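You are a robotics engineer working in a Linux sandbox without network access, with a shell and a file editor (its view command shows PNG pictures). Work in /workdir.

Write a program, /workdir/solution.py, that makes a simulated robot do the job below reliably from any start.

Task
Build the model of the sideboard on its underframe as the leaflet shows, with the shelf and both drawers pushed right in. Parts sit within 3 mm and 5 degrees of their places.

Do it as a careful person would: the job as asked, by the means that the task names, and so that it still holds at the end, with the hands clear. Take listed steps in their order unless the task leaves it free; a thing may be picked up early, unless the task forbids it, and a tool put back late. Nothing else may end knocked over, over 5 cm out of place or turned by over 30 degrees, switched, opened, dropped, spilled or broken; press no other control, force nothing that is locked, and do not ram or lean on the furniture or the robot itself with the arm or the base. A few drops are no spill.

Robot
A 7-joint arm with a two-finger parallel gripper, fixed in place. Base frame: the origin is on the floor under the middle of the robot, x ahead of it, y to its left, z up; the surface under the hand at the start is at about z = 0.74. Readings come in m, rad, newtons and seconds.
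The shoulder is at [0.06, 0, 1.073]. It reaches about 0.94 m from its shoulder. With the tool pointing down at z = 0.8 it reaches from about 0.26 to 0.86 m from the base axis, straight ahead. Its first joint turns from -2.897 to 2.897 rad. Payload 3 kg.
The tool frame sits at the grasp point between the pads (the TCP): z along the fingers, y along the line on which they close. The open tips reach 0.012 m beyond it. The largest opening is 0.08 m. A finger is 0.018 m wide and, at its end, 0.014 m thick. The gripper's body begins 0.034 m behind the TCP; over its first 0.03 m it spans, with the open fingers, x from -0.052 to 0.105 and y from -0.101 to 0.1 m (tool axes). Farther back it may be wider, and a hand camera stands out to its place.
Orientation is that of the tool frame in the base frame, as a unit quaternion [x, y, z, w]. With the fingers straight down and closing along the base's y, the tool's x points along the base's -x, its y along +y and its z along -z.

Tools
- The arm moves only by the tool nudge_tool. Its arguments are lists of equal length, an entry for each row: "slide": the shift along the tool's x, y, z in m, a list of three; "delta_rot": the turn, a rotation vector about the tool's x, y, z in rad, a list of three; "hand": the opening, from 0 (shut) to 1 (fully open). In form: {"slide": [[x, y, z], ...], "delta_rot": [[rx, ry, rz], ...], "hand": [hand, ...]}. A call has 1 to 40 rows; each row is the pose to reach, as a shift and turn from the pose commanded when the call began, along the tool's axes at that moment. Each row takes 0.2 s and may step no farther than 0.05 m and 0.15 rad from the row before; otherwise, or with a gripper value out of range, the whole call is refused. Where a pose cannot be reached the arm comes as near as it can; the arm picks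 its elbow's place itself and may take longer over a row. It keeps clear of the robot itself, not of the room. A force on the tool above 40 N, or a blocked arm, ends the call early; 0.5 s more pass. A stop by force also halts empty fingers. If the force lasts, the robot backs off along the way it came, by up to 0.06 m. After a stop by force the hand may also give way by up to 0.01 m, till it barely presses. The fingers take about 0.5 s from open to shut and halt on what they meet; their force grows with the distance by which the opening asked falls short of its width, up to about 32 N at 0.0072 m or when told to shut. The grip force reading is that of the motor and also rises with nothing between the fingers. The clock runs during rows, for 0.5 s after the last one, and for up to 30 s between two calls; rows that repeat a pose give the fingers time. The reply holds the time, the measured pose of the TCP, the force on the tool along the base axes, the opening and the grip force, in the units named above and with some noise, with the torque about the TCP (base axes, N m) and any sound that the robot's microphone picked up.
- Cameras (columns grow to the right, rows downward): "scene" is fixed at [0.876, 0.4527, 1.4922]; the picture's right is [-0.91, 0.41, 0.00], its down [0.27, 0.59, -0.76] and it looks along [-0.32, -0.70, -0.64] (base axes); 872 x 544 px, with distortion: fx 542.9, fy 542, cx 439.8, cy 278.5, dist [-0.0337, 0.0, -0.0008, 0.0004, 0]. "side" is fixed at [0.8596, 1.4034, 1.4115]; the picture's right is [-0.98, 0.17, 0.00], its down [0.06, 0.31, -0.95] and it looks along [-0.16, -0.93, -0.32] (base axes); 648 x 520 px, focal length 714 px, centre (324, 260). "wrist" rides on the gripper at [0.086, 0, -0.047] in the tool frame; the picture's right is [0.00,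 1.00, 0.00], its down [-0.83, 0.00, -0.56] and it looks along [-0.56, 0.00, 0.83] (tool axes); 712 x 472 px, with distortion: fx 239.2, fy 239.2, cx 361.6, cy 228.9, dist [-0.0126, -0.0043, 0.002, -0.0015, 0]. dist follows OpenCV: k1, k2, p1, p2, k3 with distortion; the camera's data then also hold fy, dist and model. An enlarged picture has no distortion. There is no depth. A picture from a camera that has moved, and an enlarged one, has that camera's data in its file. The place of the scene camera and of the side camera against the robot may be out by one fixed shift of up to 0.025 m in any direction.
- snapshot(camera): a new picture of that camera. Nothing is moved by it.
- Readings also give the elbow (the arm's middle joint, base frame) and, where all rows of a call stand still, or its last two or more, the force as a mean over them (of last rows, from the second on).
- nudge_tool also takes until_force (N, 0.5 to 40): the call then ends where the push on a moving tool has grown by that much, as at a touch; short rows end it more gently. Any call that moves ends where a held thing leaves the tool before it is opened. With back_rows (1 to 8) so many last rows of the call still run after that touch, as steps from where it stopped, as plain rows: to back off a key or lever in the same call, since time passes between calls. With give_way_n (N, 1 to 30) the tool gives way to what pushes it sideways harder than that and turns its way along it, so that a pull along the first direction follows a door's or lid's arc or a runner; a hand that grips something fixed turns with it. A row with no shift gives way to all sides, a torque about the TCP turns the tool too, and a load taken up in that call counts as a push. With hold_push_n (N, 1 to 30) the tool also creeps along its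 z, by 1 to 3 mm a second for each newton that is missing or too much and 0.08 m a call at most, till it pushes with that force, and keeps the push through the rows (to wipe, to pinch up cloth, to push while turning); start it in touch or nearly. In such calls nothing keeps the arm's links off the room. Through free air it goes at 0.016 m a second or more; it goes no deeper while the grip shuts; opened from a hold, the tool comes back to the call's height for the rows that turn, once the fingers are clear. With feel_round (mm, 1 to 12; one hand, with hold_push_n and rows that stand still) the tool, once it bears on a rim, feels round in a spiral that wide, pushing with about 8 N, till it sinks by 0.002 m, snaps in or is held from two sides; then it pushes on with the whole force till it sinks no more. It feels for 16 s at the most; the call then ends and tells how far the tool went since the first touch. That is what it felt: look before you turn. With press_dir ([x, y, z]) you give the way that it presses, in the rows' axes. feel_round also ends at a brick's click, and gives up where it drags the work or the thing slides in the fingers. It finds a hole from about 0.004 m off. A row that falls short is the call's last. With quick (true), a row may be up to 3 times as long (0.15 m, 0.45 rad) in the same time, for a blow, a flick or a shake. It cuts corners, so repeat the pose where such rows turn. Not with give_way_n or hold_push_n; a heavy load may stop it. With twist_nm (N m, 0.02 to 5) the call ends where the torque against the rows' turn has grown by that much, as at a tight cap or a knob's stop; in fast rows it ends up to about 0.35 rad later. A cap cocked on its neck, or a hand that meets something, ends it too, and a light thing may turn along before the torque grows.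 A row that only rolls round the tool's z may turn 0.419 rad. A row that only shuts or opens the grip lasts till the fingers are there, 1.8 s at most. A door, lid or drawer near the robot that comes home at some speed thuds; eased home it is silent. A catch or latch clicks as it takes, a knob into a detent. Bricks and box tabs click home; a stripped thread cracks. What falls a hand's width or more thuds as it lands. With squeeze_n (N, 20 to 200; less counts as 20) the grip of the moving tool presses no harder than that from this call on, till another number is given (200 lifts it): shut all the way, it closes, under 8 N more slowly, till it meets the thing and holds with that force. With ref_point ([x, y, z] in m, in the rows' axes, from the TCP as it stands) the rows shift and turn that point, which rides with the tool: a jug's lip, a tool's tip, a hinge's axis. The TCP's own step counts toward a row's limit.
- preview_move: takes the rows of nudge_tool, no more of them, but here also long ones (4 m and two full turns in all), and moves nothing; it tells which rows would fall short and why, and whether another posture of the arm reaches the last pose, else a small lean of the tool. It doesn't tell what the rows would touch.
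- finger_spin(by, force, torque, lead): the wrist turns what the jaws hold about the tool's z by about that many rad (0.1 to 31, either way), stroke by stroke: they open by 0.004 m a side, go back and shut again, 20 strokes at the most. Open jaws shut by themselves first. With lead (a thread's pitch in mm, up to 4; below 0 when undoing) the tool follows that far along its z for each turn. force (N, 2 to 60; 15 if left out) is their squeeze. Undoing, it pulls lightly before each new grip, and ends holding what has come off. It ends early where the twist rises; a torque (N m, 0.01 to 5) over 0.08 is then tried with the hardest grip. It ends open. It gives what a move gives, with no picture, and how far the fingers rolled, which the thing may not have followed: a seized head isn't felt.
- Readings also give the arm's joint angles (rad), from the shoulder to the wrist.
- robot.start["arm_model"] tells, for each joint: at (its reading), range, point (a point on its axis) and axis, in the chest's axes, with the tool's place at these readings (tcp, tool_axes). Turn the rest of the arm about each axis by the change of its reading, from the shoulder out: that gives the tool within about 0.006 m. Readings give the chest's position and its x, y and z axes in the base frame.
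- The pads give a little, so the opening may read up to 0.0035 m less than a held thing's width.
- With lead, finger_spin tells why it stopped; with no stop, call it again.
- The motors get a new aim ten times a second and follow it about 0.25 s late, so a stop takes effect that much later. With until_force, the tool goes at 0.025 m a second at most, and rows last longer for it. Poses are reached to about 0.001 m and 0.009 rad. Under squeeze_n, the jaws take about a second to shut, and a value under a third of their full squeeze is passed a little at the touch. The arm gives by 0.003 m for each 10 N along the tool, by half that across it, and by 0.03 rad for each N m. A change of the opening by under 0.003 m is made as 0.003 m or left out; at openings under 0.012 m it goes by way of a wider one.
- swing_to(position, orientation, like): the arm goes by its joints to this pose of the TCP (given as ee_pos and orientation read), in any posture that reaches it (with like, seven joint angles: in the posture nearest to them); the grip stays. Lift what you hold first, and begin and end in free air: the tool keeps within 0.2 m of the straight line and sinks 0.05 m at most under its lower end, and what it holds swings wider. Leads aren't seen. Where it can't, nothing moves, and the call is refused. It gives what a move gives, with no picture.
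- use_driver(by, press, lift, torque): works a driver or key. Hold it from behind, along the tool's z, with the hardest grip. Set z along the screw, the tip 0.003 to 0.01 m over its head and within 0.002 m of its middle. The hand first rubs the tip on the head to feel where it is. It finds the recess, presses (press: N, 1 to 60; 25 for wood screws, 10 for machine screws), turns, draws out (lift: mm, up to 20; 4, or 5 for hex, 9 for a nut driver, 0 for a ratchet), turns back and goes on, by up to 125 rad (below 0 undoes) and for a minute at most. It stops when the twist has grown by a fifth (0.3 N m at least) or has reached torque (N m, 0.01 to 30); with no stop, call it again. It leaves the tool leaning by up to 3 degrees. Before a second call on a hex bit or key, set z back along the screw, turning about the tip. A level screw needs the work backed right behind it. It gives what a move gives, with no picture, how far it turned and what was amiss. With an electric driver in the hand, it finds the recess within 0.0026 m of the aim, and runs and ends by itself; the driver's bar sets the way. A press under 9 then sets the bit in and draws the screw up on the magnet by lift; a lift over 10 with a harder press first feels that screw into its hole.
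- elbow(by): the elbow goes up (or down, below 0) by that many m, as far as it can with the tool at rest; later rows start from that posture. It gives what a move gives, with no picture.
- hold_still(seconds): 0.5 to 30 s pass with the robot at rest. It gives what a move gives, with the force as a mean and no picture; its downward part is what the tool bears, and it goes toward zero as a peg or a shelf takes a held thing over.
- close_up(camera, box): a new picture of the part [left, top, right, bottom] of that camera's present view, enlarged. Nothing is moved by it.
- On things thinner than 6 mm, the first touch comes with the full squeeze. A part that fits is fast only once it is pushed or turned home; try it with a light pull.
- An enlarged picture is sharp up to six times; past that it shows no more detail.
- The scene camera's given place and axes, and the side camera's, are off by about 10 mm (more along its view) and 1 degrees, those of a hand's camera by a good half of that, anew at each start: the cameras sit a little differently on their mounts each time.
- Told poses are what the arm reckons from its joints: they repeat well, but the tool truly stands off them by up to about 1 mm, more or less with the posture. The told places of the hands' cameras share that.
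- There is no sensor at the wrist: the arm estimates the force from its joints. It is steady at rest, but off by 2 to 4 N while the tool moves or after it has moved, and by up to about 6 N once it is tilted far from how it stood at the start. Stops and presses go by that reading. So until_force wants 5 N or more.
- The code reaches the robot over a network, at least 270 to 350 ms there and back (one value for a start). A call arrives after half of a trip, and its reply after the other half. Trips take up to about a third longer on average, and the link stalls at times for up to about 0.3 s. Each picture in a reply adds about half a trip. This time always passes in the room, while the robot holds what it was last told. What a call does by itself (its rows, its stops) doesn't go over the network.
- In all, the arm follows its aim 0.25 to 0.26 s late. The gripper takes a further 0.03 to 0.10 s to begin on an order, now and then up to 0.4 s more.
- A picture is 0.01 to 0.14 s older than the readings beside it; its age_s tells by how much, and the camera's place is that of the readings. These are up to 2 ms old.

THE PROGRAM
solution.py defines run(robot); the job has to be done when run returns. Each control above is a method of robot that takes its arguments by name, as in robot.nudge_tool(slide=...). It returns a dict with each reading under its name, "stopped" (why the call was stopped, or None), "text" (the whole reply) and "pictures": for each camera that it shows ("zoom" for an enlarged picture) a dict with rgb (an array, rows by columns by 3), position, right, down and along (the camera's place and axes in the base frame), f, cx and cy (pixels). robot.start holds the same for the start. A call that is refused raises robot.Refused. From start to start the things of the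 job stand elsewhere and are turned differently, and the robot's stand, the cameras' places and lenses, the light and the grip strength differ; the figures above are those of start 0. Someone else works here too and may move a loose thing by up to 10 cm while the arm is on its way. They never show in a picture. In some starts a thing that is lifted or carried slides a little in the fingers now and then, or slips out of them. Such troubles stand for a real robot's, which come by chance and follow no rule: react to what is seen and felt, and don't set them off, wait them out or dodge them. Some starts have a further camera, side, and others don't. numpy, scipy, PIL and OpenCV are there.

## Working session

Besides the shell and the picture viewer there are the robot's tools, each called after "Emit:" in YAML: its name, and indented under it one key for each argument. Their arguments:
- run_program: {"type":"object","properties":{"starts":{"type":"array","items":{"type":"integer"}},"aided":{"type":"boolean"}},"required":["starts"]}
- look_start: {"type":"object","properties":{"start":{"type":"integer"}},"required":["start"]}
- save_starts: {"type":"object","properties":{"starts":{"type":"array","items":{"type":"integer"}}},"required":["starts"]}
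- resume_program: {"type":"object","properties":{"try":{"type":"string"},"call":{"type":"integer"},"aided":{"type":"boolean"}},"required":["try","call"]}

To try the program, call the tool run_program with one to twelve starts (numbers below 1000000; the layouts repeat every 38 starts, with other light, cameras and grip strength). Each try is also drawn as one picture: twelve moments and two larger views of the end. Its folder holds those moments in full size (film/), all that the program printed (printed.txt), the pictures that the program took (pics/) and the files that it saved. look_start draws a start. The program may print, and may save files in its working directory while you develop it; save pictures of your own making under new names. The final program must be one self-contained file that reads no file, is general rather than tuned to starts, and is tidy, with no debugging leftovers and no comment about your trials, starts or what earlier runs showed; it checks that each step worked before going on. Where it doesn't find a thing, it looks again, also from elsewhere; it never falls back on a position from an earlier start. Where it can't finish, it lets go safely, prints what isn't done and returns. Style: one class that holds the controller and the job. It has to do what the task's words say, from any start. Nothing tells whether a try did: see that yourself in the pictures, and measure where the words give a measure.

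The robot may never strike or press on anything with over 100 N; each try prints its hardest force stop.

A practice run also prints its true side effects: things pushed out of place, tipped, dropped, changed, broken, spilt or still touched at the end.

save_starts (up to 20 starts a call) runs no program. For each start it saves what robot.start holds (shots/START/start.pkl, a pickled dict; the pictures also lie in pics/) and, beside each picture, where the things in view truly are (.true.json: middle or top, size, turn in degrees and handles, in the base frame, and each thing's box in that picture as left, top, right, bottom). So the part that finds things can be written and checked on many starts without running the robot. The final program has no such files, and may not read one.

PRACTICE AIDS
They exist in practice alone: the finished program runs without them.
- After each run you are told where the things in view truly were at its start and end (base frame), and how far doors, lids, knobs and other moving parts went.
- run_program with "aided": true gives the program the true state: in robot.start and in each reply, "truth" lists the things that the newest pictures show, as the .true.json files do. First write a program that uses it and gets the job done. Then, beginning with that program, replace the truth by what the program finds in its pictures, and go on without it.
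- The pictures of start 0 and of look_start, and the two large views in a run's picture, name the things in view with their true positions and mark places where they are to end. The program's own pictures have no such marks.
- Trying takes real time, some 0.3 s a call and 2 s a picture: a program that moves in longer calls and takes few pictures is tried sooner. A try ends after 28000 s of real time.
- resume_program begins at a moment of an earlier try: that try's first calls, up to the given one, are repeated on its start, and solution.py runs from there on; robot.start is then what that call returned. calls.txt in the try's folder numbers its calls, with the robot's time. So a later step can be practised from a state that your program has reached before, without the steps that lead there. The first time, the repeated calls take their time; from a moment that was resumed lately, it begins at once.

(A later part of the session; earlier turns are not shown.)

```bash
cd /workdir; cat src/50_robot.py; cat src/25_kit.py; cat src/80_run.py
```

```text
# ---------------------------------------------------------------- the job

LYING = np.array([5 * MM, 5 * MM, 0.3 * MM, 0.002, 0.002, 0.1])
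TAPS = [(0, 0)] + [(radius * MM * np.cos(angle), radius * MM * np.sin(angle))
                   for radius, count in ((1.3, 4), (2.2, 8)) for angle in np.arange(count) * 2 * np.pi / count]
# Ways to vary a route: how much higher it goes, how far it first goes inward and with what lean, and its toll.
DETOURS = ((0, 0, 0, 0), (0.04, 0, 0, 3), (0.11, 0, 0, 6), (0, 0.01, 0, 9), (0.11, 0.18, 0, 30), (0.05, 0.05, -0.85, 30))
ROBOT_COLUMN = (EYE, np.array([box((-150, 170), 280, (0, 1200))]))


class Stuck(Exception):
    """The job can't go on."""


class Lost(Exception):
    """The part is no longer in the fingers."""


class Sideboard:
    """Drives the arm and builds the model."""

    def __init__(self, robot):
        self.robot = robot
        self.reply = robot.start
        self.offset = np.zeros(3)
        self.offsets = []
        self.arm = make_arm(robot.start)
        self.aim = self.tool()
        self.aim_doubt = 1.0
        self.opening = WIDEST
        self.correction = EYE
        self.lens = make_view(robot.start["pictures"]["wrist"], WIDEST, EYE)
        self.table = TABLE_HEIGHT
        self.things = []
        self.model = None
        self.held = None
        self.hold = EYE
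        self.grip = None
        self.ground = None
        self.failed_grips = []
        self.done = 0

    # ------------------------------------------------------------ moving

    def tool(self):
        """The measured pose of the tool, in the frame in which the wrist camera is told."""
        return pose(self.reply["ee_pos"] + self.offset, Rotation.from_quat(self.reply["orientation"]).as_matrix())

    def heed(self, reply):
        """Keep the readings of a move, and see that the part is still in the fingers."""
        self.reply = reply
        if self.held:
            gone = reply["gripper_width"] < self.grip.width / 3
            if reply["stopped"] or not gone:
                self.held.pose = self.tool() @ self.hold
            if gone:
                self.held, self.aim, self.aim_doubt = None, self.tool(), 1.0
                log('LOST', reply['stopped'])  #DEV
                raise Lost

    def send(self, rows, free=True, **options):
        """Go through these poses; tells whether the arm got to the last one.

        Rows count from the commanded pose, which is never told, so it is reckoned along and
        drawn toward the readings whenever the tool stands free.
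        """
        while rows:
            steps = list(itertools.takewhile(lambda step: norm(rotvec(step)) < 2.9, (inv(self.aim) @ row for row in rows[:ROWS])))
            self.heed(self.robot.nudge_tool(slide=[step[:3, 3].tolist() for step in steps],
                                            delta_rot=[rotvec(step).tolist() for step in steps],
                                            hand=[self.opening / WIDEST] * len(steps), **options))
            self.aim, rows = rows[len(steps) - 1], rows[len(steps):]
            miss = inv(self.aim) @ self.tool()
            if self.reply["stopped"] or norm(miss[:3, 3]) > 0.012 or norm(rotvec(miss)) > 0.06:
                self.aim, self.aim_doubt = self.tool(), 1.0
                return False
            if free:
                way = max(norm(step[:3, 3]) for step in steps)
                shift_doubt = self.aim_doubt * (1 + (way / 0.08) ** 2)
                self.aim = self.aim @ pose(miss[:3, 3] * shift_doubt / (1 + shift_doubt),
                                           rotvec(miss) * self.aim_doubt / (1 + self.aim_doubt))
                self.aim_doubt = self.aim_doubt / (1 + self.aim_doubt) + 0.002
        return True

    def line(self, goal, step=0.02, rest=1, **options):
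        return self.send(rows_between(self.aim, goal, step) + [goal] * rest, **options)

    def set_hand(self, opening, **options):
        self.opening = float(np.clip(opening, 0, WIDEST))
        self.send([self.aim], free=False, **options)

    def stands(self, thing, without=()):
        return not any(thing is other for other in (self.held, *without))

    def solids(self, *without):
        """All that stands on the table."""
        return [solid for thing in self.things if self.stands(thing, without) for solid in placed(SHAPES[thing.kind], thing.pose)]

    def travel(self, goal, *then):
        """Go to a pose in free air so that the arm also gets to the poses after it; a wound-up arm starts anew."""
        ahead = [row for a, b in zip((goal, *then), then) for row in rows_between(a, b)]
        for _ in range(3):
            if self.steer(goal, ahead):
                return
            self.unwind()
        raise Stuck("the arm doesn't get to where it has to be")

    def steer(self, goal, ahead):
        """Go to a pose, swivelling the arm on the way so that it also gets through the rows ahead; tells whether it is there."""
        blocked, margin, misses, idle = [], 0.025, 0, 0

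        def plan(rows):
            return next_swivel(self.arm, self.reply["joint angles"], [self.aim] + rows, ahead, blocked)

        def easiest_route():
            tried = []
            for higher, inward, lean, toll in DETOURS:
                rows = self.route(goal, margin + higher, inward, lean)
                tried.append((plan(rows)[2] + toll, rows))
                log('     plan cost %.1f' % tried[-1][0], higher, inward)  #DEV
                if min(cost for cost, _ in tried) < 20 + toll / 2:
                    break
            return min(tried, key=lambda route: route[0])[1]

        rows = easiest_route()
        while rows and misses < 3:
            count, posture, cost = plan(rows)
            if idle > 5 or cost > 15 and count > 4:
                count, posture = 4, None
            if not self.send(rows[:count]):
                blocked.append(self.reply["joint angles"])
                margin, misses = margin + 0.08 * bool(self.reply["stopped"]), misses + 1
                rows = easiest_route()
            elif posture is None:
                rows, idle = rows[count:], 0
            else:
                rows, idle = rows[count:] or [goal], 1 + idle * (count == 0 or count == len(rows) == 1)
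                self.swing(self.tool(), posture)
                miss = norm(posture - self.reply["joint angles"])
                blocked += [posture] * bool(miss > 0.35)
                idle += 2 * (miss > 0.15)
        return norm(goal[:3, 3] - self.aim[:3, 3]) < 0.04 and norm(rotvec(inv(goal) @ self.aim)) < 0.3

    def unwind(self):
        """Lift the hand high over the table and bring the arm to its plain posture."""
        log('NOTE unwind')  #DEV
        self.line(within_reach(shifted(self.aim, UP * max(0, self.table + 0.33 - self.aim[2, 3]))), ROW_SHIFT)
        bearing, _, height = to_polar(self.aim)[:3]
        if height > self.table + 0.22:
            self.swing(from_polar(bearing, 0.45, self.table + 0.38), np.r_[bearing, PLAIN_POSTURE])

    def swing(self, tool, posture):
        """Have the robot take the posture nearest to this one that gives this tool pose, if it can."""
        with suppress(self.robot.Refused):
            self.heed(self.robot.swing_to(position=(tool[:3, 3] - self.offset).tolist(), like=posture.tolist(),
                                          orientation=Rotation.from_matrix(tool[:3, :3]).as_quat().tolist()))
            self.aim, self.aim_doubt = self.tool(), 1.0
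        log('     swivel', posture, np.array(self.reply['joint angles']), pv(inv(tool) @ self.tool()), self.reply['stopped'] or '')  #DEV

    def hazards(self):
        """A map of how hard it is to get a part back that falls there: on or behind the model, off the table or on the robot."""
        back = apply(self.model.pose, np.array(list(itertools.product((-0.6, 0.6), (0.02, 0.5), [0]))))
        model = apply(self.model.pose, corners(SHAPES["bottom board"]) * (1, 2, 1))
        gap = np.vstack([model, apply(self.all_of("leaflet")[0].pose, corners(SHAPES["leaflet"]))])
        return (2 * (depth_map(model) > -0.03) + np.clip(depth_map(back) / 0.02, 0, 1) * np.clip(9 + depth_map(gap) / 0.015, 2, 9)
                + 3 * (self.ground < -0.01) + 100 * height_map([ROBOT_COLUMN], 0.01))

    def route(self, goal, margin, inward, lean):
        """Rows to the goal, clear of all things; a part in the hand goes low and, where it can, over bare table in front.

        With inward, they begin by going so far toward the robot and leaning the hand so, which gives the wrist room to turn.
        """
        if margin < 0.05 and norm(goal[:3, 3] - self.aim[:3, 3]) < 0.03 and norm(rotvec(inv(goal) @ self.aim)) < 0.3:
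            return rows_between(self.aim, goal) + [goal]
        tops = height_map(self.solids(), 0.016)
        heights = np.maximum(tops, self.table + 0.02) + margin
        points = filling([(EYE, hand_boxes(max(self.opening, self.reply["gripper_width"])))], 0.02)
        if self.held:
            load = filling([(self.hold, SHAPES[self.held.kind].hull[None])], 0.02)
            points = np.vstack([points, load])
            risks = (tops > 0) + 4 * (tops > self.table + 0.06) + self.hazards()

        def cost(polar):
            tools = from_polar(*polar.T)
            awkward = 4 * cramp(polar) + np.maximum(0, [stretch(tools) - ARM_LENGTH + 0.02, 0.26 - stretch(tools)]).sum(0) / 0.004
            if self.held:
                awkward += 4 * risks[cells_of(carried(load, tools))].mean(1) + (polar[:, 2] - self.table) / 0.05
            return np.sum(1 + awkward) + np.abs(np.diff(polar[:, 2])).sum() / 0.02

        start, end = to_polar(self.aim), to_polar(goal)
        firsts, lasts = (polars_round(tool, 0.13, *wider * bool(self.held)) for tool, wider in ((self.aim, [0.22, 0.33]), (goal, [0.26])))
        firsts = [np.r_[start[0], max(start[1] - inward, 0.36), start[2:4], 0, lean]] if inward else firsts
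        ways = (lowest_way([start, first, last, end], points, heights, 0 if self.held else self.table + 0.125)
                for first in firsts for last in lasts if min(first[1], last[1]) >= min(start[1], end[1], NEAREST))
        across = [within_reach(tool) for tool in from_polar(*min(ways, key=cost).T)]
        stops = [self.aim, across[0], *across[:-1:3], across[-1], across[-1], goal, goal]
        return [row for a, b in zip(stops, stops[1:]) for row in rows_between(a, b, ROW_SHIFT + MM, ROW_TURN + 0.005)]

    # ------------------------------------------------------------ seeing

    def look(self, points=None):
        """A view from the wrist, enlarged to these points if any are given."""
        reply = None
        if points is not None:
            view = self.lens
            view.pose = self.tool() @ CAMERA_MOUNT @ self.correction
            size = np.array(view.image.shape[1::-1])
            pixels = project(view, points)
            pixels = pixels[in_picture(view, pixels)]
            if len(pixels):
                low, high = pixels.min(0), pixels.max(0)
                half = size / 2 * np.clip(((high - low + 30) / size).max(), 0.17, 1)
                middle = np.clip((low + high) / 2, half, size - half)
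                if half[0] < 0.42 * size[0]:
                    reply = self.robot.close_up(camera="wrist", box=np.r_[middle - half, middle + half].astype(int).tolist())
        reply = reply or self.robot.snapshot(camera="wrist")
        view = make_view(next(iter(reply["pictures"].values())), self.reply["gripper_width"], self.correction)
        self.offsets.append(view.tool[:3, 3] - self.reply["ee_pos"])
        change = np.median(self.offsets[-9:], 0) - self.offset
        self.offset, self.aim = self.offset + change, shifted(self.aim, change)
        if self.held:
            view.hand += placed(SHAPES[self.held.kind], view.tool @ self.hold)
        return view

    def add(self, kind, where, base=None, seat=None):
        self.things.append(SimpleNamespace(kind=kind, pose=where, home=where, handled=False, faint=False, base=base, seat=seat))
        return self.things[-1]

    def all_of(self, kind):
        return [thing for thing in self.things if thing.kind == kind]

    def members(self, base):
        return [thing for thing in self.things if thing.base is base]

    def whole(self, base, *without):
        """The shape of a thing with all that sits in it."""
        return join([(SHAPES[part.kind], inv(base.pose) @ part.pose) for part in [base] + self.members(base) if self.stands(part, without)])

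    def shift_whole(self, base, where):
        for part in self.members(base):
            part.pose = where @ inv(base.pose) @ part.pose
        base.pose = where

    def find(self, views, shape, levels, middle, reach, without=(), two_ways=True, rest=EYE, count=10):
        """Places for a shape that rests so on the table, clear of the known things and of each other, the best first."""
        others, resting = self.solids(*without), join([(shape, rest)])
        taken, fits, seen = others + [ROBOT_COLUMN], [], []

        def is_free(where):
            return clearance([(where @ rest, shape.hull[None])], taken) > -8 * MM

        for guess in filter(is_free, likely_poses(views, resting, self.table, levels, middle, reach, np.pi * (2 - two_ways), count)):
            guess = search_pose(views, resting, guess, others, (5 * MM, 5 * MM, 0, 0, 0, 0.04), 4)
            fits += [fit_pose(views, resting, guess @ turn, others, LYING) for turn in (EYE, HALF_TURN)[:1 + two_ways]]
        for fit in sorted(fits, key=lambda fit: -fit.support):
            if fit.count > 40 and is_free(fit.pose):
                fit.pose = fit.pose @ rest
                seen.append(fit)
                taken.append((fit.pose, shape.hull[None]))
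        return seen

    def survey(self):
        """Look over the table, learn how the camera sits, and find the kit."""
        scene = self.robot.start["pictures"]["scene"]
        spot = scene["position"] + scene["along"] * (self.table - scene["position"][2]) / scene["along"][2]
        bearing = np.arctan2(*(spot - SHOULDER)[1::-1])
        middle = from_polar(bearing, 0.45, self.table)[:3, 3]
        side = 1 if to_polar(self.aim)[0] > bearing else -1
        self.line(shifted(self.aim, UP * (1.1 - self.aim[2, 3])), 0.04, 0)
        tours = ([(0.65 * side, 0.38, 1.08), (0.55 * side, 0.54, 1.1, 0.9 * side), (0.1 * side, 0.52, 1.08, 1.7), (0, 0.42, 1.1, 3.0, 0, -0.3),
                  (0, 0.36, 1.04), (-0.1 * side, 0.52, 1.08, -1.5), (-0.55 * side, 0.54, 1.1, -0.9 * side), (-0.65 * side, 0.38, 1.08)],
                 [(-side, 0.5, 1.06, 0.8), (-0.3 * side, 0.45, 1.03, 0.5), (0.3 * side, 0.45, 1.03, -0.5), (side, 0.5, 1.06, -0.8)])
        views = []
        for tour in tours:
            for turn, *rest in tour:
                self.travel(from_polar(bearing + turn, *rest))
                views.append(self.look())
            self.correction, self.table, marks = calibrate(views, middle)
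            if marks > 60 and self.find_kit(views, middle):
                return
        raise Stuck("the kit was not found on the table")

    def find_kit(self, views, middle):
        self.things = []
        for kind, number, least in (("bottom board", 2, 0.7), ("top board", 2, 0.7), ("underframe", 1, 0.65), ("upright rack", 1, 0.55),
                                    ("panel rack", 1, 0.55), ("drawer", 2, 0.62), ("leaflet", 1, 0.6)):
            contents = RACK_CONTENTS.get(kind, [])
            shape = join([(SHAPES[kind], EYE)] + [(SHAPES[name], in_slot(k)) for k, name in enumerate(contents)])
            fits = self.find(views, shape, LEVELS[kind], middle, 0.65, two_ways=kind not in ("upright rack", "leaflet"))[:number]
            if len(fits) < number or fits[-1].support < least:
                return False
            for fit in fits:
                if kind == "underframe" and fit.pose[:3, 1] @ (fit.pose[:3, 3] - SHOULDER) < 0:
                    fit.pose = fit.pose @ HALF_TURN
                base = self.add(kind, fit.pose)
                if kind == "drawer":
                    self.tell_front(views, base)
                for k, name in enumerate(contents):
                    self.add(name, fit.pose @ in_slot(k), base, in_slot(k))
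        self.model = self.all_of("underframe")[0]
        feet = np.vstack([apply(thing.pose, corners(SHAPES[thing.kind]))[:, :2] for thing in self.things if thing.kind != "leaflet"])
        self.ground = depth_map(feet)
        return True

    def tell_front(self, views, drawer):
        """Turn what is known of a drawer so that its dark wall is its front."""
        rims = np.array([[(x, y, 39) for x in range(-24, 25, 4)] for y in (-37.5, 37.5)]) * MM
        front, back = brightness(views, apply(drawer.pose, rims), self.solids(drawer))
        log('     front %.2f' % (front / back))  #DEV
        if front > back:
            drawer.pose = drawer.pose @ HALF_TURN

# ---------------------------------------------------------------- the kit (mm)
# The model's x runs along it, its y to the back. Plates have their thickness along their own x.

STATIONS = (-163, -78, 0, 78, 163)
BAYS = [(a + b) / 2 for a, b in zip(STATIONS, STATIONS[1:])]
RACK_SLOTS = [-87.5 + 35 * k for k in range(6)]
MORTISES = [box(about(x, 7.7), 16.7, (0, 11)) for x in STATIONS]
UPRIGHT = [box(7, 89.5, (10.5, 96.5))] + [box(7, about(y, 16), (0, 107)) for y in (-22.5, 22.5)]
LEAFLET_SLOPE = pose(turn=(np.pi / 3, 0, 0))
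KNOB = at_mm(0, -51.3, 19.35) @ pose(turn=(np.pi / 2, 0, 0))
HALF_TURN = flat(0, 0, 0, np.pi)


def rack_shape(slot):
    return make_shape([box(200, 100, (0, 30))], [box(about(x, slot), 100, (8, 30)) for x in RACK_SLOTS])


SHAPES = {
    "underframe": make_shape([box(300, about(y, 14), (24, 36)) for y in (-22.5, 22.5)]
                             + [box(about(x, 18), 84, (0, 24)) for x in (-135, 135)],
                             rings=[(at_mm(x, y, 44), 1.8) for x in (-120, 120) for y in (-22.5, 22.5)]),
    "bottom board": make_shape([box(342, 44.6, (0, 11))], MORTISES + [box(319, (13.3, 19.0), (5, 11))],
                               [(at_mm(x, 0, 11), 3.35) for x in (-120, 120)]),
    "top board": make_shape([box(348, 44.6, (0, 11))], MORTISES),
    "upright": make_shape(UPRIGHT),
    "grooved upright": make_shape(UPRIGHT, [box((-3.5, -1.1), 89.5, (50.5, 56.5))]),
    "wide panel": make_shape([box(5, 76.6, (0, 94))]),
    "narrow panel": make_shape([box(5, 69.5, (0, 94))]),
    "door": make_shape([box(5, 77, (0, 94))]),
    "shelf": make_shape([box(5, 74.4, (0, 80.5))]),
    "drawer": make_shape([box(69.8, 80, (0, 38.7))], [box(61.8, (-35, 36), (3, 38.7))], [(KNOB, 5.3)]),
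    "upright rack": rack_shape(8.4),
    "panel rack": rack_shape(6.4),
    "leaflet": join([(make_shape([box(420, (6, 306), (-2, 0)), box((8, 191), (30, 80), (0, 0.3))]), LEAFLET_SLOPE)]),
}
# Heights of the edges by which a thing is found from above.
LEVELS = {"underframe": (36,), "bottom board": (11,), "top board": (11,), "drawer": (38.7,), "upright rack": (30, 104.5, 115),
          "panel rack": (30, 102), "leaflet": (5, 26, 69, 265)}
PANELS = ("wide panel", "narrow panel", "door")
RACK_CONTENTS = {
    "upright rack": ["grooved upright"] * 2 + ["upright"] * 3 + ["shelf"],
    "panel rack": ["door", "door", "wide panel", "narrow panel", "narrow panel", "wide panel"],
}
PLATES = {kind for contents in RACK_CONTENTS.values() for kind in contents}
PARTS = PLATES | {"bottom board", "top board", "drawer"}


def in_slot(index):
    """Where a plate stands in a rack."""
    return at_mm(RACK_SLOTS[index], 0, 8)


def board_grips(depth, off_middle=0):
    """Across the board, the finger tips so many mm below its top."""
    return [make_grip(tool_at(x, 0, 23 - depth, yaw), 44.6, 7.4) for yaw in (0, 180) for x in {off_middle, -off_middle}]


def face_grips(kind):
    """On a plate's two faces, from above."""
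    thickness, height = (7, 79) if "upright" in kind else (5, 78)
    return [make_grip(tool_at(0, 0, height, yaw), thickness, 9) for yaw in (90, -90)]


def drawer_grips(*leans):
    """Across a drawer at its front, the hand leaning back from the model."""
    return [make_grip(tool_at(0, -37, 36, 90, -lean), 69.8, 11) for lean in leans]


def spare_grips(kind):
    """Grips by which to move a part that stands or lies badly."""
    if "board" in kind:
        return [grip for depth in (9, 4.5) for off_middle in (0, 35, 70, 105) for grip in board_grips(depth, off_middle)]
    if kind == "drawer":
        places = ([(0, y, 90, 69.8) for y in (0, -25, 25)] + [(x, y, 90, 4) for x in (-32.9, 32.9) for y in (-10, 10)]
                  + [(x, y, 0, width) for x in (-18, 18) for y, width in ((38, 4), (-37.5, 5))])
        return [make_grip(tool_at(x, y, 33, yaw + turn, lean), width, 11, 0.2 * (width < 10))
                for x, y, yaw, width in places for turn in (0, 180) for lean in (0, 20, -20, 30)]
    thickness, width, height = np.ptp(SHAPES[kind].hull, axis=0) / MM
    shoulder = height - 10.5 * ("upright" in kind)
    on_faces = [tool_at(0, side * (width / 2 - 9), shoulder - 9, yaw, 45 * side * np.sign(yaw)) for side in (1, -1) for yaw in (90, -90)]
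    width, standing, places, inward = (61, 109.5, [106.3], 0.2) if "upright" in kind else (width, height - 6, [height - 18, height / 2], 0)
    on_edges = []
    for side, yaw in ((1, 0), (-1, 180)):
        on_edges += [tool_at(side * inward * lean, 0, standing, yaw, lean) for lean in (15, 20, 25, 30, 35)]
        on_edges += [tool_at(-side * (lift - thickness / 2), 0, place - deeper, yaw, -lean) @ turn for place in places
                     for lean, lift, deeper, turn in ((45, 15.2, 0, EYE), (90, 12.3, 0, EYE), (90, 12.3, 0, HALF_TURN), (125, 15.3, 3.5, HALF_TURN))
                     if lean > 45 or place > height / 2]
    return [make_grip(tool, width, 10) for tool in on_edges] + [make_grip(tool, thickness, 14, 0.9) for tool in on_faces]


def next_grip(kind, rest):
    """The tool pose by which a part is best taken again from where it is put down to rest."""
    if kind not in PLATES:
        return (drawer_grips(28) if kind == "drawer" else board_grips(9))[0].pose
    return rest @ (SHELF_GRIPS if kind == "shelf" else face_grips(kind))[0].pose if rest[2, 2] > 0.5 else tool_at(0, -45, 15, -90, 45)


def upper_face(kind, where):
    """Points on the face of a part that looks up."""
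    hull, face = SHAPES[kind].hull, np.eye(3)[np.abs(where[2, :3]).argmax()]
    shares = np.array(list(itertools.product((-0.3, 0, 0.3), repeat=3))) * (1 - face) + 0.5 * np.sign(where[2, :3]) * face
    return apply(where, hull.mean(0) + np.unique(shares, axis=0) * np.ptp(hull, axis=0))


def like_poses(kind):
    """The turns of a part that change nothing: a plate may stand on either end."""
    return [EYE, pose((0, 0, SHAPES[kind].hull[1, 2]), (np.pi, 0, 0))][:1 + (kind in PLATES)]


def lying(kind, roll=0, pitch=0, height=0):
    """Poses of a part with its middle over the origin and its lowest corner so high; a plate's top end is toward -y."""
    faces = [pose(turn=[[0, -side, 0], [0, 0, -1], [side, 0, 0]]) for side in (1, -1)] if kind in PLATES else [EYE]
    turns = [pose(turn=np.radians((roll, pitch, 0))) @ face for face in faces]
    spots = [apply(turn, corners(SHAPES[kind])) for turn in turns]
    return [shifted(turn, (*-points.mean(0)[:2], height * MM - points[:, 2].min())) for turn, points in zip(turns, spots)]


def leaning(kind):
    """Poses of a part that has come to rest on or against something."""
    if kind in PLATES:
        tilts = [(0, 0)] + [tilt for angle in (10, 25, 40, 57, 73, 90) for tilt in ((-angle, 0), (0, angle))]
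        return [lying(kind, *tilt, height)[0] for tilt in tilts for height in (0, 14, 30, 47) if height != 14 or not any(tilt)]
    tilts = [(0, 0), (0, 4), (0, 8), (0, 13), (0, 20)] + [(angle, 0) for angle in (15, -15, 35, -35, 55, -55)]
    return [lying(kind, *tilt, height)[0] for tilt in tilts for height in (0, 11, 24, 38) if not any(tilt) or height in (0, 38)]


SHELF_LEVEL = pose(turn=[[0, 1, 0], [0, 0, -1], [-1, 0, 0]])
SHELF_PIVOT = at_mm(0, 0, 4)
SHELF_GRIPS = [make_grip(tool_at(0, 0, 69.5, 180, 52) @ inv(SHELF_PIVOT), 74.4, 10)]
BAY_DEPTH = 80.9 * MM



def run(robot):
    Sideboard(robot).build()
```

```bash
cd /workdir; cp -r src old/src_040; grep ^CK runs/040_start50/log.txt | tail -12; grep ^CK runs/040_start62/log.txt | tail -6; awk '/^STEP 16/,/^STEP 17/' runs/040_start62/log.txt | cut -c1-210 | head -120
```

```text
CK 187 done 9 real 618
CK 209 done 10 real 688
CK 231 done 11 real 755
CK 254 done 12 real 827
CK 279 done 13 real 903
CK 302 done 14 real 969
CK 326 done 15 real 1032
CK 341 shelf level real 1083
CK 620 shelf level real 1892
CK 649 done 16 real 2006
CK 693 done 17 real 2152
CK 724 done 18 real 2241
CK 453 done 15 real 1427
CK 466 shelf level real 1473
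CK 491 done 16 real 1550
CK 598 done 17 real 1992
CK 623 lost real 2071
CK 671 done 18 real 2219
STEP 16 lower drawer
MOUNT drawer effort 0.03 polar [-0.25  0.6   0.78  0.83  0.36 -0.33]
     plan cost 0.9 0 0
 492 t1040 send n14  err [-0.11 -0.09 0.21 | -3.1 5.0 1.1] F[-1.6, 1.0, -0.6] q-0.4,0.5,0.2,2.1,0.9,0.3,-1.7 w79.8  
 493 look f239 off [-0.10 -0.02 -0.13 | 0.4 -2.7 1.2]
     locate drawer sup 0.88 n236 d [-0.38 0.98 0.12 | 1.3 1.0 1.6]
 494 t1042 send n4  err [0.18 0.36 0.25 | -3.7 3.8 -2.5] F[-1.8, -0.2, -1.3] q-0.5,0.6,0.2,2.1,1.0,0.3,-1.8 w79.8  
 495 t1044 send n7 {'until_force': 9} err [-0.12 -0.14 0.14 | 3.7 -0.6 -1.0] F[-1.8, 1.0, -0.1] q-0.5,0.6,0.3,2.1,1.1,0.3,-1.9 w79.8  
 496 t1046 send n1  err [-0.11 -0.12 0.23 | 3.4 -0.5 -0.9] F[-1.58, 1.03, -0.29] q-0.5,0.6,0.3,2.1,1.1,0.3,-1.9 w69.3  
 497 t1048 send n6  err [-0.41 0.58 0.03 | 2.8 1.3 -0.7] F[-1.8, 1.2, -1.7] q-0.5,0.5,0.2,2.1,1.0,0.3,-1.8 w69.3 [227.28 12.37 49.81 | -0.0 2.4 588.8] 
 498 look f239 off [0.05 -0.24 -0.03 | 0.1 -2.2 0.1]
     kept 0.83 w606 [-0.36 0.70 -0.41 | -2.0 9.9 1.1]
     hold sup 0.83 w605 d(tool) [-0.36 0.70 -0.41 | -2.0 9.9 1.1] doubt [0.09 0.09 0.07 1.12 0.71 1.29]
 499 t1050 send n5  err [0.53 0.41 -0.38 | 3.1 -0.6 -0.8] F[-2.2, 0.9, -0.6] q-0.5,0.5,0.2,2.1,1.0,0.3,-1.8 w69.3  
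     plan cost 4.7 0 0
 500 t1055 send n10  err [-0.50 0.43 -0.31 | -1.8 0.1 4.7] F[-2.9, -0.4, 0.6] q-0.4,0.0,0.1,2.7,1.3,0.4,-2.0 w69.3  
     swivel [ 0.01  0.03 -0.3   2.66  1.29  0.38 -2.05] [-0.05  0.04 -0.24  2.65  1.29  0.38 -2.05] [0.14 -0.17 0.04 | 0.5 -1.9 -0.1] 
 502 t1058 send n4  err [-0.05 0.67 0.04 | 0.3 7.1 2.3] F[-1.1, 0.6, 0.1] q0.1,0.2,-0.1,2.6,1.8,0.2,-2.2 w69.3  
     swivel [ 0.48  0.2  -0.53  2.63  1.85  0.28 -2.2 ] [ 0.46  0.2  -0.5   2.63  1.84  0.27 -2.18] [-0.38 0.32 0.51 | 1.9 0.4 -0.4] 
 504 t1063 send n8  err [-0.91 -0.35 0.55 | 4.5 -3.7 7.0] F[-1.3, 1.14, -1.2] q0.9,0.4,-0.6,2.4,2.6,0.0,-2.2 w69.3 [38.93 -111.54 47.69 | 3.6 4.6 7.0] 
 505 look f239 off [-0.33 0.12 -0.05 | 0.3 0.1 1.9]
     kept 0.79 w642 [0.80 0.05 -0.56 | -0.2 -4.6 -0.2]
     hold sup 0.79 w641 d(tool) [0.80 0.05 -0.56 | -0.2 -4.6 -0.2] doubt [0.1  0.09 0.07 1.13 0.68 1.3 ]
     locate underframe sup 0.75 n739 d [0.39 0.30 0.67 | 4.5 -0.1 -2.9]
 506 t1065 send n6  err [0.12 -0.86 -0.29 | -2.5 2.0 -2.0] F[-1.6, 0.1, -1.3] q0.8,0.4,-0.5,2.3,2.5,0.0,-2.0 w69.3 [40.02 -91.69 47.34 | -2.0 -2.5 -2.0] 
 507 look f239 off [-0.07 0.12 -0.02 | -1.1 -0.9 0.3]
     kept 0.80 w517 [0.81 0.24 -0.55 | -1.1 -4.5 0.2]
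     hold sup 0.80 w517 d(tool) [0.81 0.24 -0.55 | -1.1 -4.5 0.2] doubt [0.1  0.1  0.07 1.13 0.68 1.31]
     locate underframe sup 0.79 n756 d [0.22 0.18 -0.17 | -1.0 -0.9 1.9]
 508 t1067 send n2  err [0.02 -0.09 -0.19 | -0.6 -3.5 -3.5] F[-2.0, 1.9, -1.1] q0.8,0.5,-0.5,2.3,2.4,0.0,-2.0 w69.3 [39.24 -87.61 47.63 | 3.5 -0.6 -3.5] 
 509 t1069 send n4 {'until_force': 10} err [-1.28 -0.34 -0.00 | 2.9 9.1 -0.6] F[-4.7, 1.1, 0.0] q0.7,0.4,-0.4,2.3,2.4,-0.0,-2.0 w69.3 [39.27 -82.36 47.38 | -9.2 2.8 -0.6] 
 510 look f239 off [-0.36 -0.34 0.15 | -1.6 -1.6 0.1]
     kept 0.78 w466 [0.21 0.41 -0.21 | -1.2 -5.4 0.7]
     hold sup 0.78 w465 d(tool) [0.21 0.41 -0.21 | -1.2 -5.4 0.7] doubt [0.1  0.11 0.07 1.15 0.68 1.3 ]
     shove sup 0.74 [0.15 2.74 0.20 | 4.7 0.0 5.7]
     SLIDE 77 at 0.0 0.0 shove 2.7 held 0.7
 511 t1071 send n4  err [-0.01 -0.02 0.34 | 4.6 -2.6 -2.6] F[-0.3, 0.0, -0.5] q0.8,0.4,-0.5,2.3,2.4,0.0,-2.0 w69.3 [38.94 -91.66 49.04 | 2.6 4.7 -2.6] 
 512 look f239 off [-0.06 -0.28 0.29 | -0.1 1.2 1.0]
     kept 0.79 w498 [0.07 -0.01 0.07 | 0.8 9.4 -0.6]
     hold sup 0.79 w497 d(tool) [0.07 -0.01 0.07 | 0.8 9.4 -0.6] doubt [0.1  0.11 0.07 1.13 0.67 1.3 ]
     locate underframe sup 0.75 n795 d [0.14 2.33 -0.10 | 0.3 -0.1 5.4]
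 513 t1073 send n2  err [-0.35 -0.08 0.26 | -0.1 0.8 -0.5] F[-1.8, 0.2, -0.6] q0.8,0.4,-0.5,2.3,2.4,0.0,-2.0 w69.3 [39.11 -88.13 48.84 | -0.8 -0.1 -0.5] 
 514 t1074 send n4 {'until_force': 10} err [-1.15 -0.37 0.14 | -0.6 5.1 1.4] F[-5.4, 0.3, -1.7] q0.8,0.5,-0.5,2.3,2.4,0.0,-2.0 w69.3 [39.34 -82.08 48.58 | -5.1 -0.6 1.4] 
 515 look f239 off [-0.22 -0.00 -0.01 | -0.8 -1.5 1.1]
     kept 0.75 w431 [-0.20 -0.25 0.14 | -0.8 6.2 0.5]
     hold sup 0.75 w430 d(tool) [-0.20 -0.25 0.14 | -0.8 6.2 0.5] doubt [0.1  0.11 0.07 1.18 0.89 1.3 ]
     shove sup 0.75 [-0.06 3.04 0.49 | 4.7 1.0 10.4]
     SLIDE 77 at 0.0 1.3 shove 3.2 held 0.6
 516 t1077 send n4  err [0.00 -0.18 0.27 | 0.9 7.0 -0.6] F[-0.5, -0.7, 0.6] q0.8,0.4,-0.5,2.3,2.4,0.0,-2.0 w69.3 [40.08 -91.99 47.72 | -7.0 0.9 -0.6] 
 517 look f239 off [0.03 0.00 0.06 | -1.5 -0.4 0.0]
     kept 0.79 w465 [0.12 -0.04 -0.16 | -0.2 -6.1 -0.3]
     hold sup 0.79 w464 d(tool) [0.12 -0.04 -0.16 | -0.2 -6.1 -0.3] doubt [0.1  0.11 0.07 1.14 0.67 1.3 ]
     locate underframe sup 0.79 n757 d [0.03 2.38 0.11 | 0.2 0.8 10.4]
 518 t1078 send n2  err [0.21 0.21 0.29 | 1.5 1.1 -0.0] F[-2.6, 0.3, -1.3] q0.8,0.5,-0.5,2.3,2.4,0.0,-2.0 w69.3 [39.65 -87.58 47.95 | -1.1 1.5 -0.0] 
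 519 t1080 send n4 {'until_force': 10} err [-0.39 -0.15 0.17 | 1.0 5.4 1.9] F[-4.8, 0.7, 0.4] q0.7,0.5,-0.4,2.3,2.3,0.0,-2.0 w69.3 [39.95 -81.34 47.68 | -5.4 1.0 1.9] 
 520 look f239 off [0.20 -0.03 0.15 | -1.0 -2.1 0.6]
     kept 0.78 w438 [-0.08 -0.11 0.05 | -1.2 -1.2 0.3]
     hold sup 0.78 w437 d(tool) [-0.08 -0.11 0.05 | -1.2 -1.2 0.3] doubt [0.1  0.11 0.07 1.14 0.68 1.29]
     shove sup 0.76 [-0.14 3.52 -0.08 | 6.1 1.2 9.6]
     SLIDE 77 at 1.3 0.0 shove 3.6 held 0.2
 521 t1082 send n4  err [-0.09 0.02 -0.52 | 0.8 -0.2 -0.2] F[-1.6, 0.0, -1.2] q0.8,0.5,-0.5,2.3,2.4,0.0,-2.0 w69.3 [38.96 -91.83 46.28 | 0.2 0.8 -0.2] 
 522 look f239 off [-0.01 0.16 0.02 | -1.4 -0.2 1.5]
     kept 0.76 w416 [0.41 0.31 -0.34 | 1.0 -16.7 -1.0]
     hold sup 0.76 w415 d(tool) [0.41 0.31 -0.34 | 1.0 -16.7 -1.0] doubt [0.1  0.12 0.07 1.15 0.68 1.3 ]
     locate underframe sup 0.78 n715 d [-0.21 3.32 -0.19 | 0.9 0.2 9.9]
 523 t1084 send n2  err [-0.19 -0.12 0.63 | -1.1 2.9 0.6] F[-2.0, 0.0, 0.3] q0.7,0.4,-0.4,2.3,2.3,-0.0,-1.9 w69.3 [39.13 -88.04 47.32 | -2.9 -1.1 0.6] 
 524 t1086 send n4 {'until_force': 10} err [-0.99 0.05 0.31 | -1.1 4.8 0.6] F[-3.8, 0.4, 0.0] q0.7,0.5,-0.4,2.3,2.3,-0.0,-1.9 w69.3 [38.94 -81.91 46.93 | -4.9 -1.1 0.6] 
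 525 look f239 off [-0.01 -0.09 0.08 | -1.0 -0.3 0.6]
     kept 0.75 w440 [0.53 -1.02 -0.39 | -1.0 -13.3 0.1]
     hold sup 0.75 w439 d(tool) [0.53 -1.02 -0.39 | -1.0 -13.3 0.1] doubt [0.1  0.11 0.07 1.16 0.69 1.31]
     shove sup 0.76 [0.10 3.03 0.31 | 3.4 0.8 3.3]
     SLIDE 77 at 0.0 -1.3 shove 3.0 held 1.7
 526 t1088 send n4  err [0.21 -0.19 0.25 | 2.8 -2.2 -2.4] F[-0.3, -0.3, -1.0] q0.7,0.4,-0.4,2.3,2.3,-0.0,-1.9 w69.3 [38.27 -91.46 48.02 | 2.2 2.8 -2.4] 
 527 look f239 off [0.10 0.33 0.09 | -1.1 -0.6 0.2]
     kept 0.75 w463 [0.09 -0.40 -0.02 | 1.1 -2.8 -1.2]
     hold sup 0.75 w463 d(tool) [0.09 -0.40 -0.02 | 1.1 -2.8 -1.2] doubt [0.09 0.11 0.07 1.13 0.67 1.29]
     locate underframe sup 0.76 n738 d [-0.16 2.59 0.05 | 0.1 -0.2 2.9]
 528 t1090 send n2  err [0.22 -0.14 -0.06 | 1.5 -4.9 -4.7] F[-1.5, 0.9, -1.6] q0.7,0.4,-0.4,2.3,2.2,-0.0,-1.9 w69.3 [38.34 -87.36 47.80 | 4.9 1.4 -4.7] 
 529 t1092 send n4 {'until_force': 10} err [-1.27 -0.28 0.01 | 0.5 5.3 -0.8] F[-5.0, -0.4, 0.7] q0.6,0.4,-0.3,2.2,2.2,-0.0,-1.9 w69.3 [38.35 -82.22 47.54 | -5.3 0.6 -0.8] 
 530 look f239 off [0.08 0.16 0.16 | -1.7 -0.6 -0.1]
     kept 0.76 w472 [0.28 -0.19 -0.19 | -1.3 -6.4 -0.0]
     hold sup 0.76 w472 d(tool) [0.28 -0.19 -0.19 | -1.3 -6.4 -0.0] doubt [0.09 0.12 0.07 1.14 0.69 1.3 ]
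     shove sup 0.74 [-0.27 2.70 0.02 | 2.4 -0.1 3.2]
     SLIDE 77 at -1.3 -0.0 shove 2.7 held 0.7
 531 t1094 send n4  err [0.18 0.56 -0.40 | -2.2 2.8 -1.1] F[-1.4, 1.6, -0.4] q0.6,0.4,-0.3,2.3,2.2,-0.0,-1.9 w69.3 [38.56 -91.66 48.75 | -2.8 -2.1 -1.1] 
 532 look f239 off [-0.18 -0.17 -0.22 | -2.0 0.9 0.2]
     kept 0.76 w477 [-0.07 0.02 0.10 | 0.3 5.5 -0.9]
     hold sup 0.76 w477 d(tool) [-0.07 0.02 0.10 | 0.3 5.5 -0.9] doubt [0.09 0.11 0.07 1.14 0.68 1.3 ]
     locate underframe sup 0.76 n699 d [0.03 2.56 0.04 | -0.2 -0.5 4.0]
 533 t1096 send n2  err [0.05 -0.29 -0.06 | -4.8 1.8 -2.9] F[-2.5, 1.1, -0.1] q0.6,0.4,-0.3,2.3,2.2,-0.0,-1.9 w69.3 [39.55 -87.77 49.12 | -1.9 -4.8 -2.9] 
 534 t1097 send n4 {'until_force': 10} err [-0.55 -0.36 -0.58 | 0.1 6.2 2.4] F[-4.3, 1.1, 0.8] q0.6,0.4,-0.2,2.2,2.2,-0.1,-1.8 w69.3 [39.26 -81.53 48.45 | -6.2 0.2 2.4] 
 535 look f239 off [0.14 0.03 -0.18 | -2.6 -2.9 2.0]
     kept 0.72 w404 [-0.05 0.18 0.11 | 0.6 9.5 -0.6]
     hold sup 0.72 w403 d(tool) [-0.05 0.18 0.11 | 0.6 9.5 -0.6] doubt [0.1  0.12 0.07 1.16 0.88 1.31]
     shove sup 0.77 [-0.11 3.30 0.08 | 3.1 0.5 10.8]
     SLIDE 77 at 0.0 2.2 shove 3.6 held 0.8
 536 t1099 send n4  err [0.41 -0.16 0.38 | -1.8 3.0 -1.8] F[0.2, 1.3, -0.8] q0.7,0.4,-0.4,2.3,2.3,-0.0,-1.9 w69.3 [40.38 -91.46 49.06 | -3.1 -1.7 -1.7] 
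 537 look f239 off [0.18 0.29 -0.09 | -0.1 0.0 1.6]
     kept 0.77 w419 [-0.39 0.57 0.25 | -1.4 9.1 -0.2]
     hold sup 0.77 w418 d(tool) [-0.39 0.57 0.25 | -1.4 9.1 -0.2] doubt [0.1  0.13 0.07 1.12 0.68 1.3 ]
     locate underframe sup 0.76 n743 d [-0.00 3.17 -0.14 | -0.0 0.3 11.1]
 538 t1101 send n2  err [-0.06 0.14 0.22 | -4.9 3.9 -4.9] F[-2.1, 1.1, -1.1] q0.7,0.4,-0.4,2.3,2.2,-0.0,-1.9 w69.3 [40.28 -87.94 48.87 | -4.0 -4.8 -4.8] 
 539 t1103 send n3  err [-0.16 0.04 0.02 | 2.9 2.1 5.3] F[-1.6, 1.4, -1.1] q0.7,0.4,-0.4,2.3,2.2,-0.0,-1.9 w69.3 [39.75 -87.98 48.74 | -2.0 3.0 5.3] 
 540 t1104 send n4 {'until_force': 10} err [-0.85 -0.61 -0.41 | 4.4 4.0 7.7] F[-5.5, 0.6, -0.5] q0.6,0.5,-0.3,2.2,2.2,-0.0,-1.9 w69.3 [40.24 -81.77 48.26 | -3.9 4.5 7.7] 
 541 look f239 off [-0.01 0.13 -0.31 | -0.0 0.4 1.1]
     kept 0.73 w503 [0.01 -0.60 0.02 | 1.1 3.9 -0.8]
     hold sup 0.73 w503 d(tool) [0.01 -0.60 0.02 | 1.1 3.9 -0.8] doubt [0.1  0.1  0.07 1.16 0.88 1.32]
     shove sup 0.76 [-0.06 2.90 0.37 | 2.5 0.6 8.7]
     SLIDE 77 at 1.6 1.6 shove 3.1 held 0.7
 542 t1106 send n4  err [0.24 -0.08 -0.60 | -0.9 2.0 -1.3] F[0.1, 0.2, -2.0] q0.7,0.5,-0.4,2.3,2.3,0.0,-1.9 w69.3 [40.71 -91.59 47.03 | -2.0 -0.8 -1.3] 
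 543 look f239 off [-0.02 0.13 -0.42 | -0.6 -1.5 1.2]
     kept 0.75 w372 [0.01 0.22 -0.08 | 0.2 -7.6 -0.6]
     hold sup 0.75 w372 d(tool) [0.01 0.22 -0.08 | 0.2 -7.6 -0.6] doubt [0.09 0.12 0.07 1.15 0.68 1.3 ]
     locate underframe sup 0.77 n758 d [-0.00 2.56 0.12 | -0.0 0.1 8.1]
 544 t1108 send n2  err [0.26 -0.02 -0.33 | 2.7 2.6 0.3] F[-1.4, -0.4, -1.0] q0.6,0.5,-0.3,2.3,2.2,-0.0,-1.9 w69.3 [40.47 -87.58 47.28 | -2.5 2.8 0.2] 
 545 t1110 send n4 {'until_force': 10} err [-0.53 -0.13 -0.45 | 0.2 6.5 1.7] F[-4.5, 0.0, -2.7] q0.6,0.5,-0.3,2.2,2.2,-0.0,-1.8 w69.3 [40.57 -81.52 47.03 | -6.5 0.5 1.7] 
 546 look f239 off [-0.08 -0.19 -0.17 | -2.8 -1.4 0.9]
     kept 0.77 w437 [0.27 -0.18 -0.14 | -0.3 -2.9 0.1]
     hold sup 0.77 w437 d(tool) [0.27 -0.18 -0.14 | -0.3 -2.9 0.1] doubt [0.1  0.13 0.07 1.13 0.68 1.3 ]
     shove sup 0.77 [-0.09 3.52 -0.04 | 3.7 0.7 12.2]
```

```bash
cd /workdir; python3 - <<'E'
import cv2, numpy as np
ims=[cv2.imread('runs/040_start62/fit%04d.jpg'%n) for n in (498,505,512,525)]
ims=[cv2.resize(i[40:330,200:520],None,fx=2.4,fy=2.4,interpolation=cv2.INTER_CUBIC) for i in ims]
cv2.imwrite('x/v.png',np.vstack([np.hstack(ims[:2]),np.hstack(ims[2:])]))
E
```

```text
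(no output)
```

View /workdir/x/v.png

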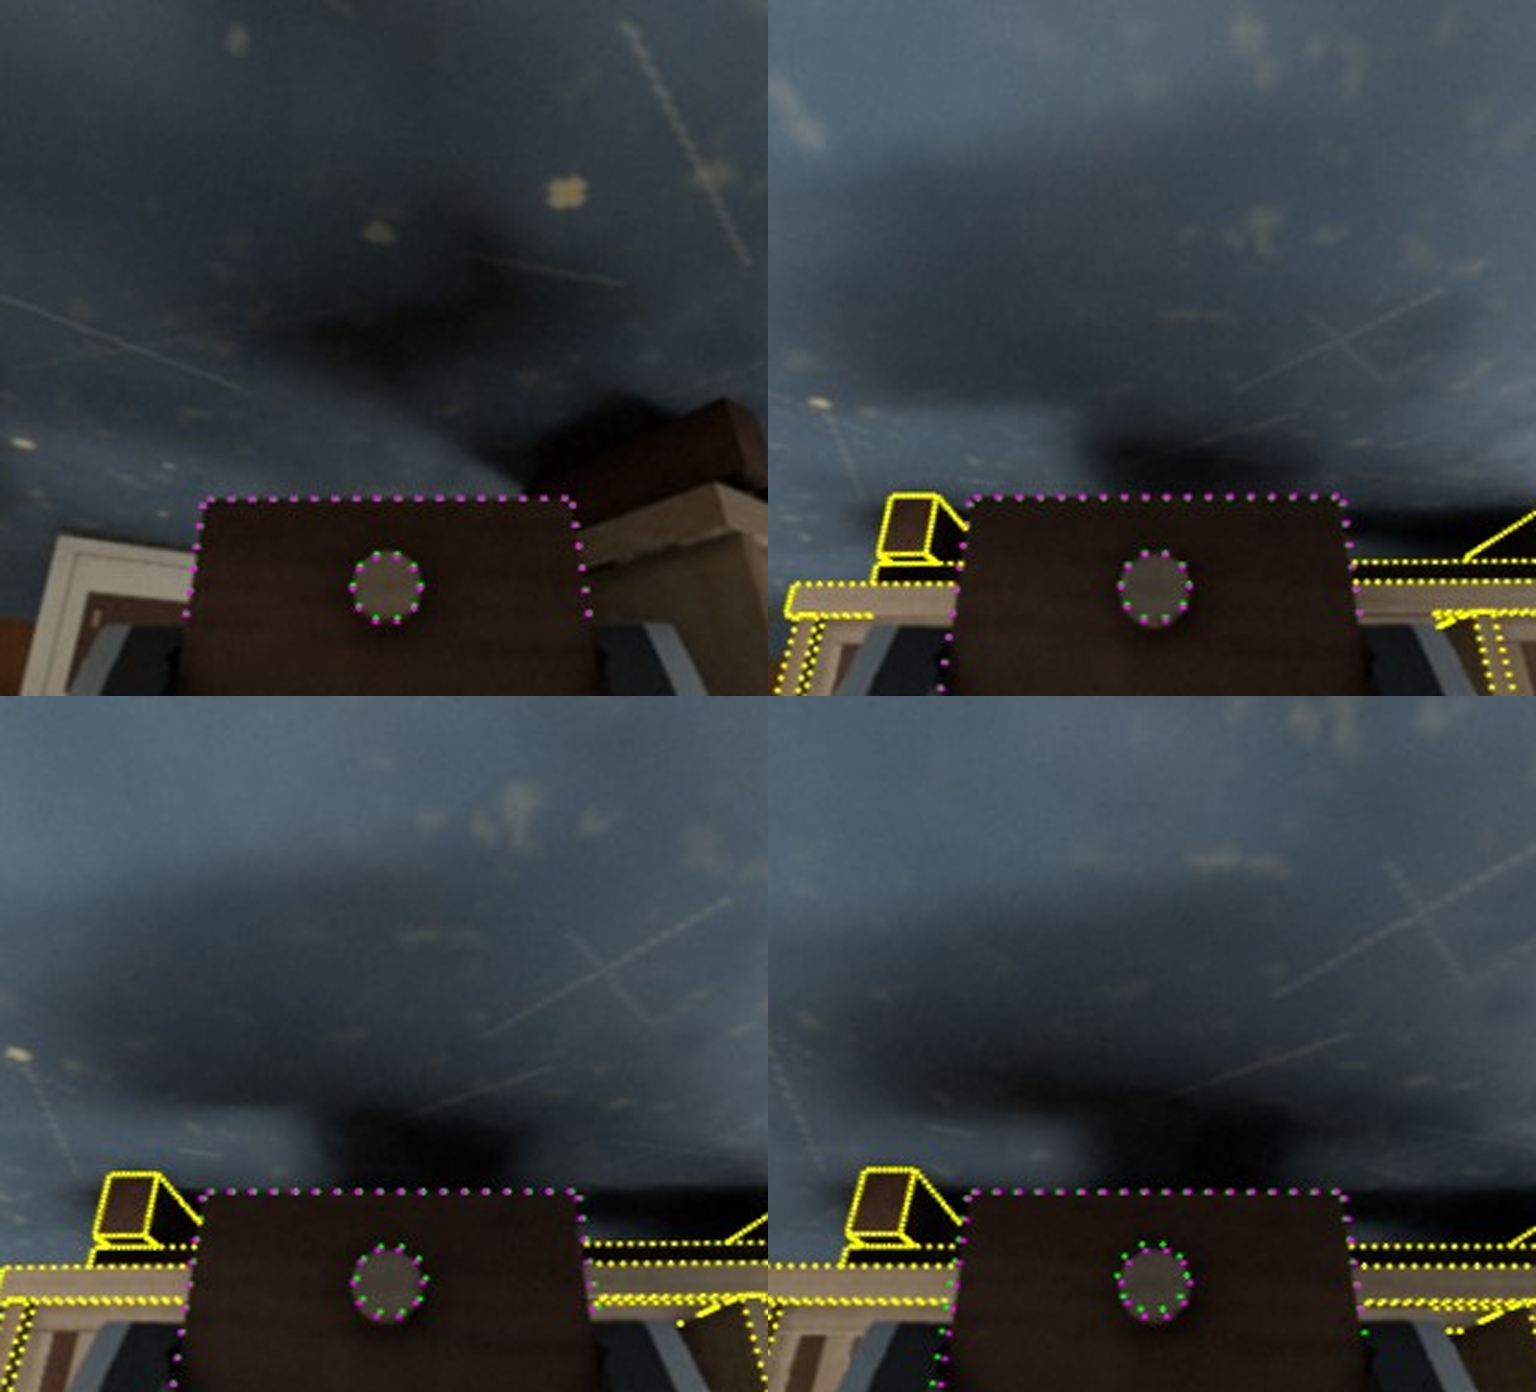

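```bash
cd /workdir; python3 - <<'E'
import cv2, numpy as np
ims=[cv2.imread('runs/040_start62/fit%04d.jpg'%n) for n in (498,507,512,525)]
ims=[cv2.resize(i[220:472,200:520],None,fx=2.4,fy=2.4,interpolation=cv2.INTER_CUBIC) for i in ims]
cv2.imwrite('x/v.png',np.vstack([np.hstack(ims[:2]),np.hstack(ims[2:])]))
E
```

```text
(no output)
```

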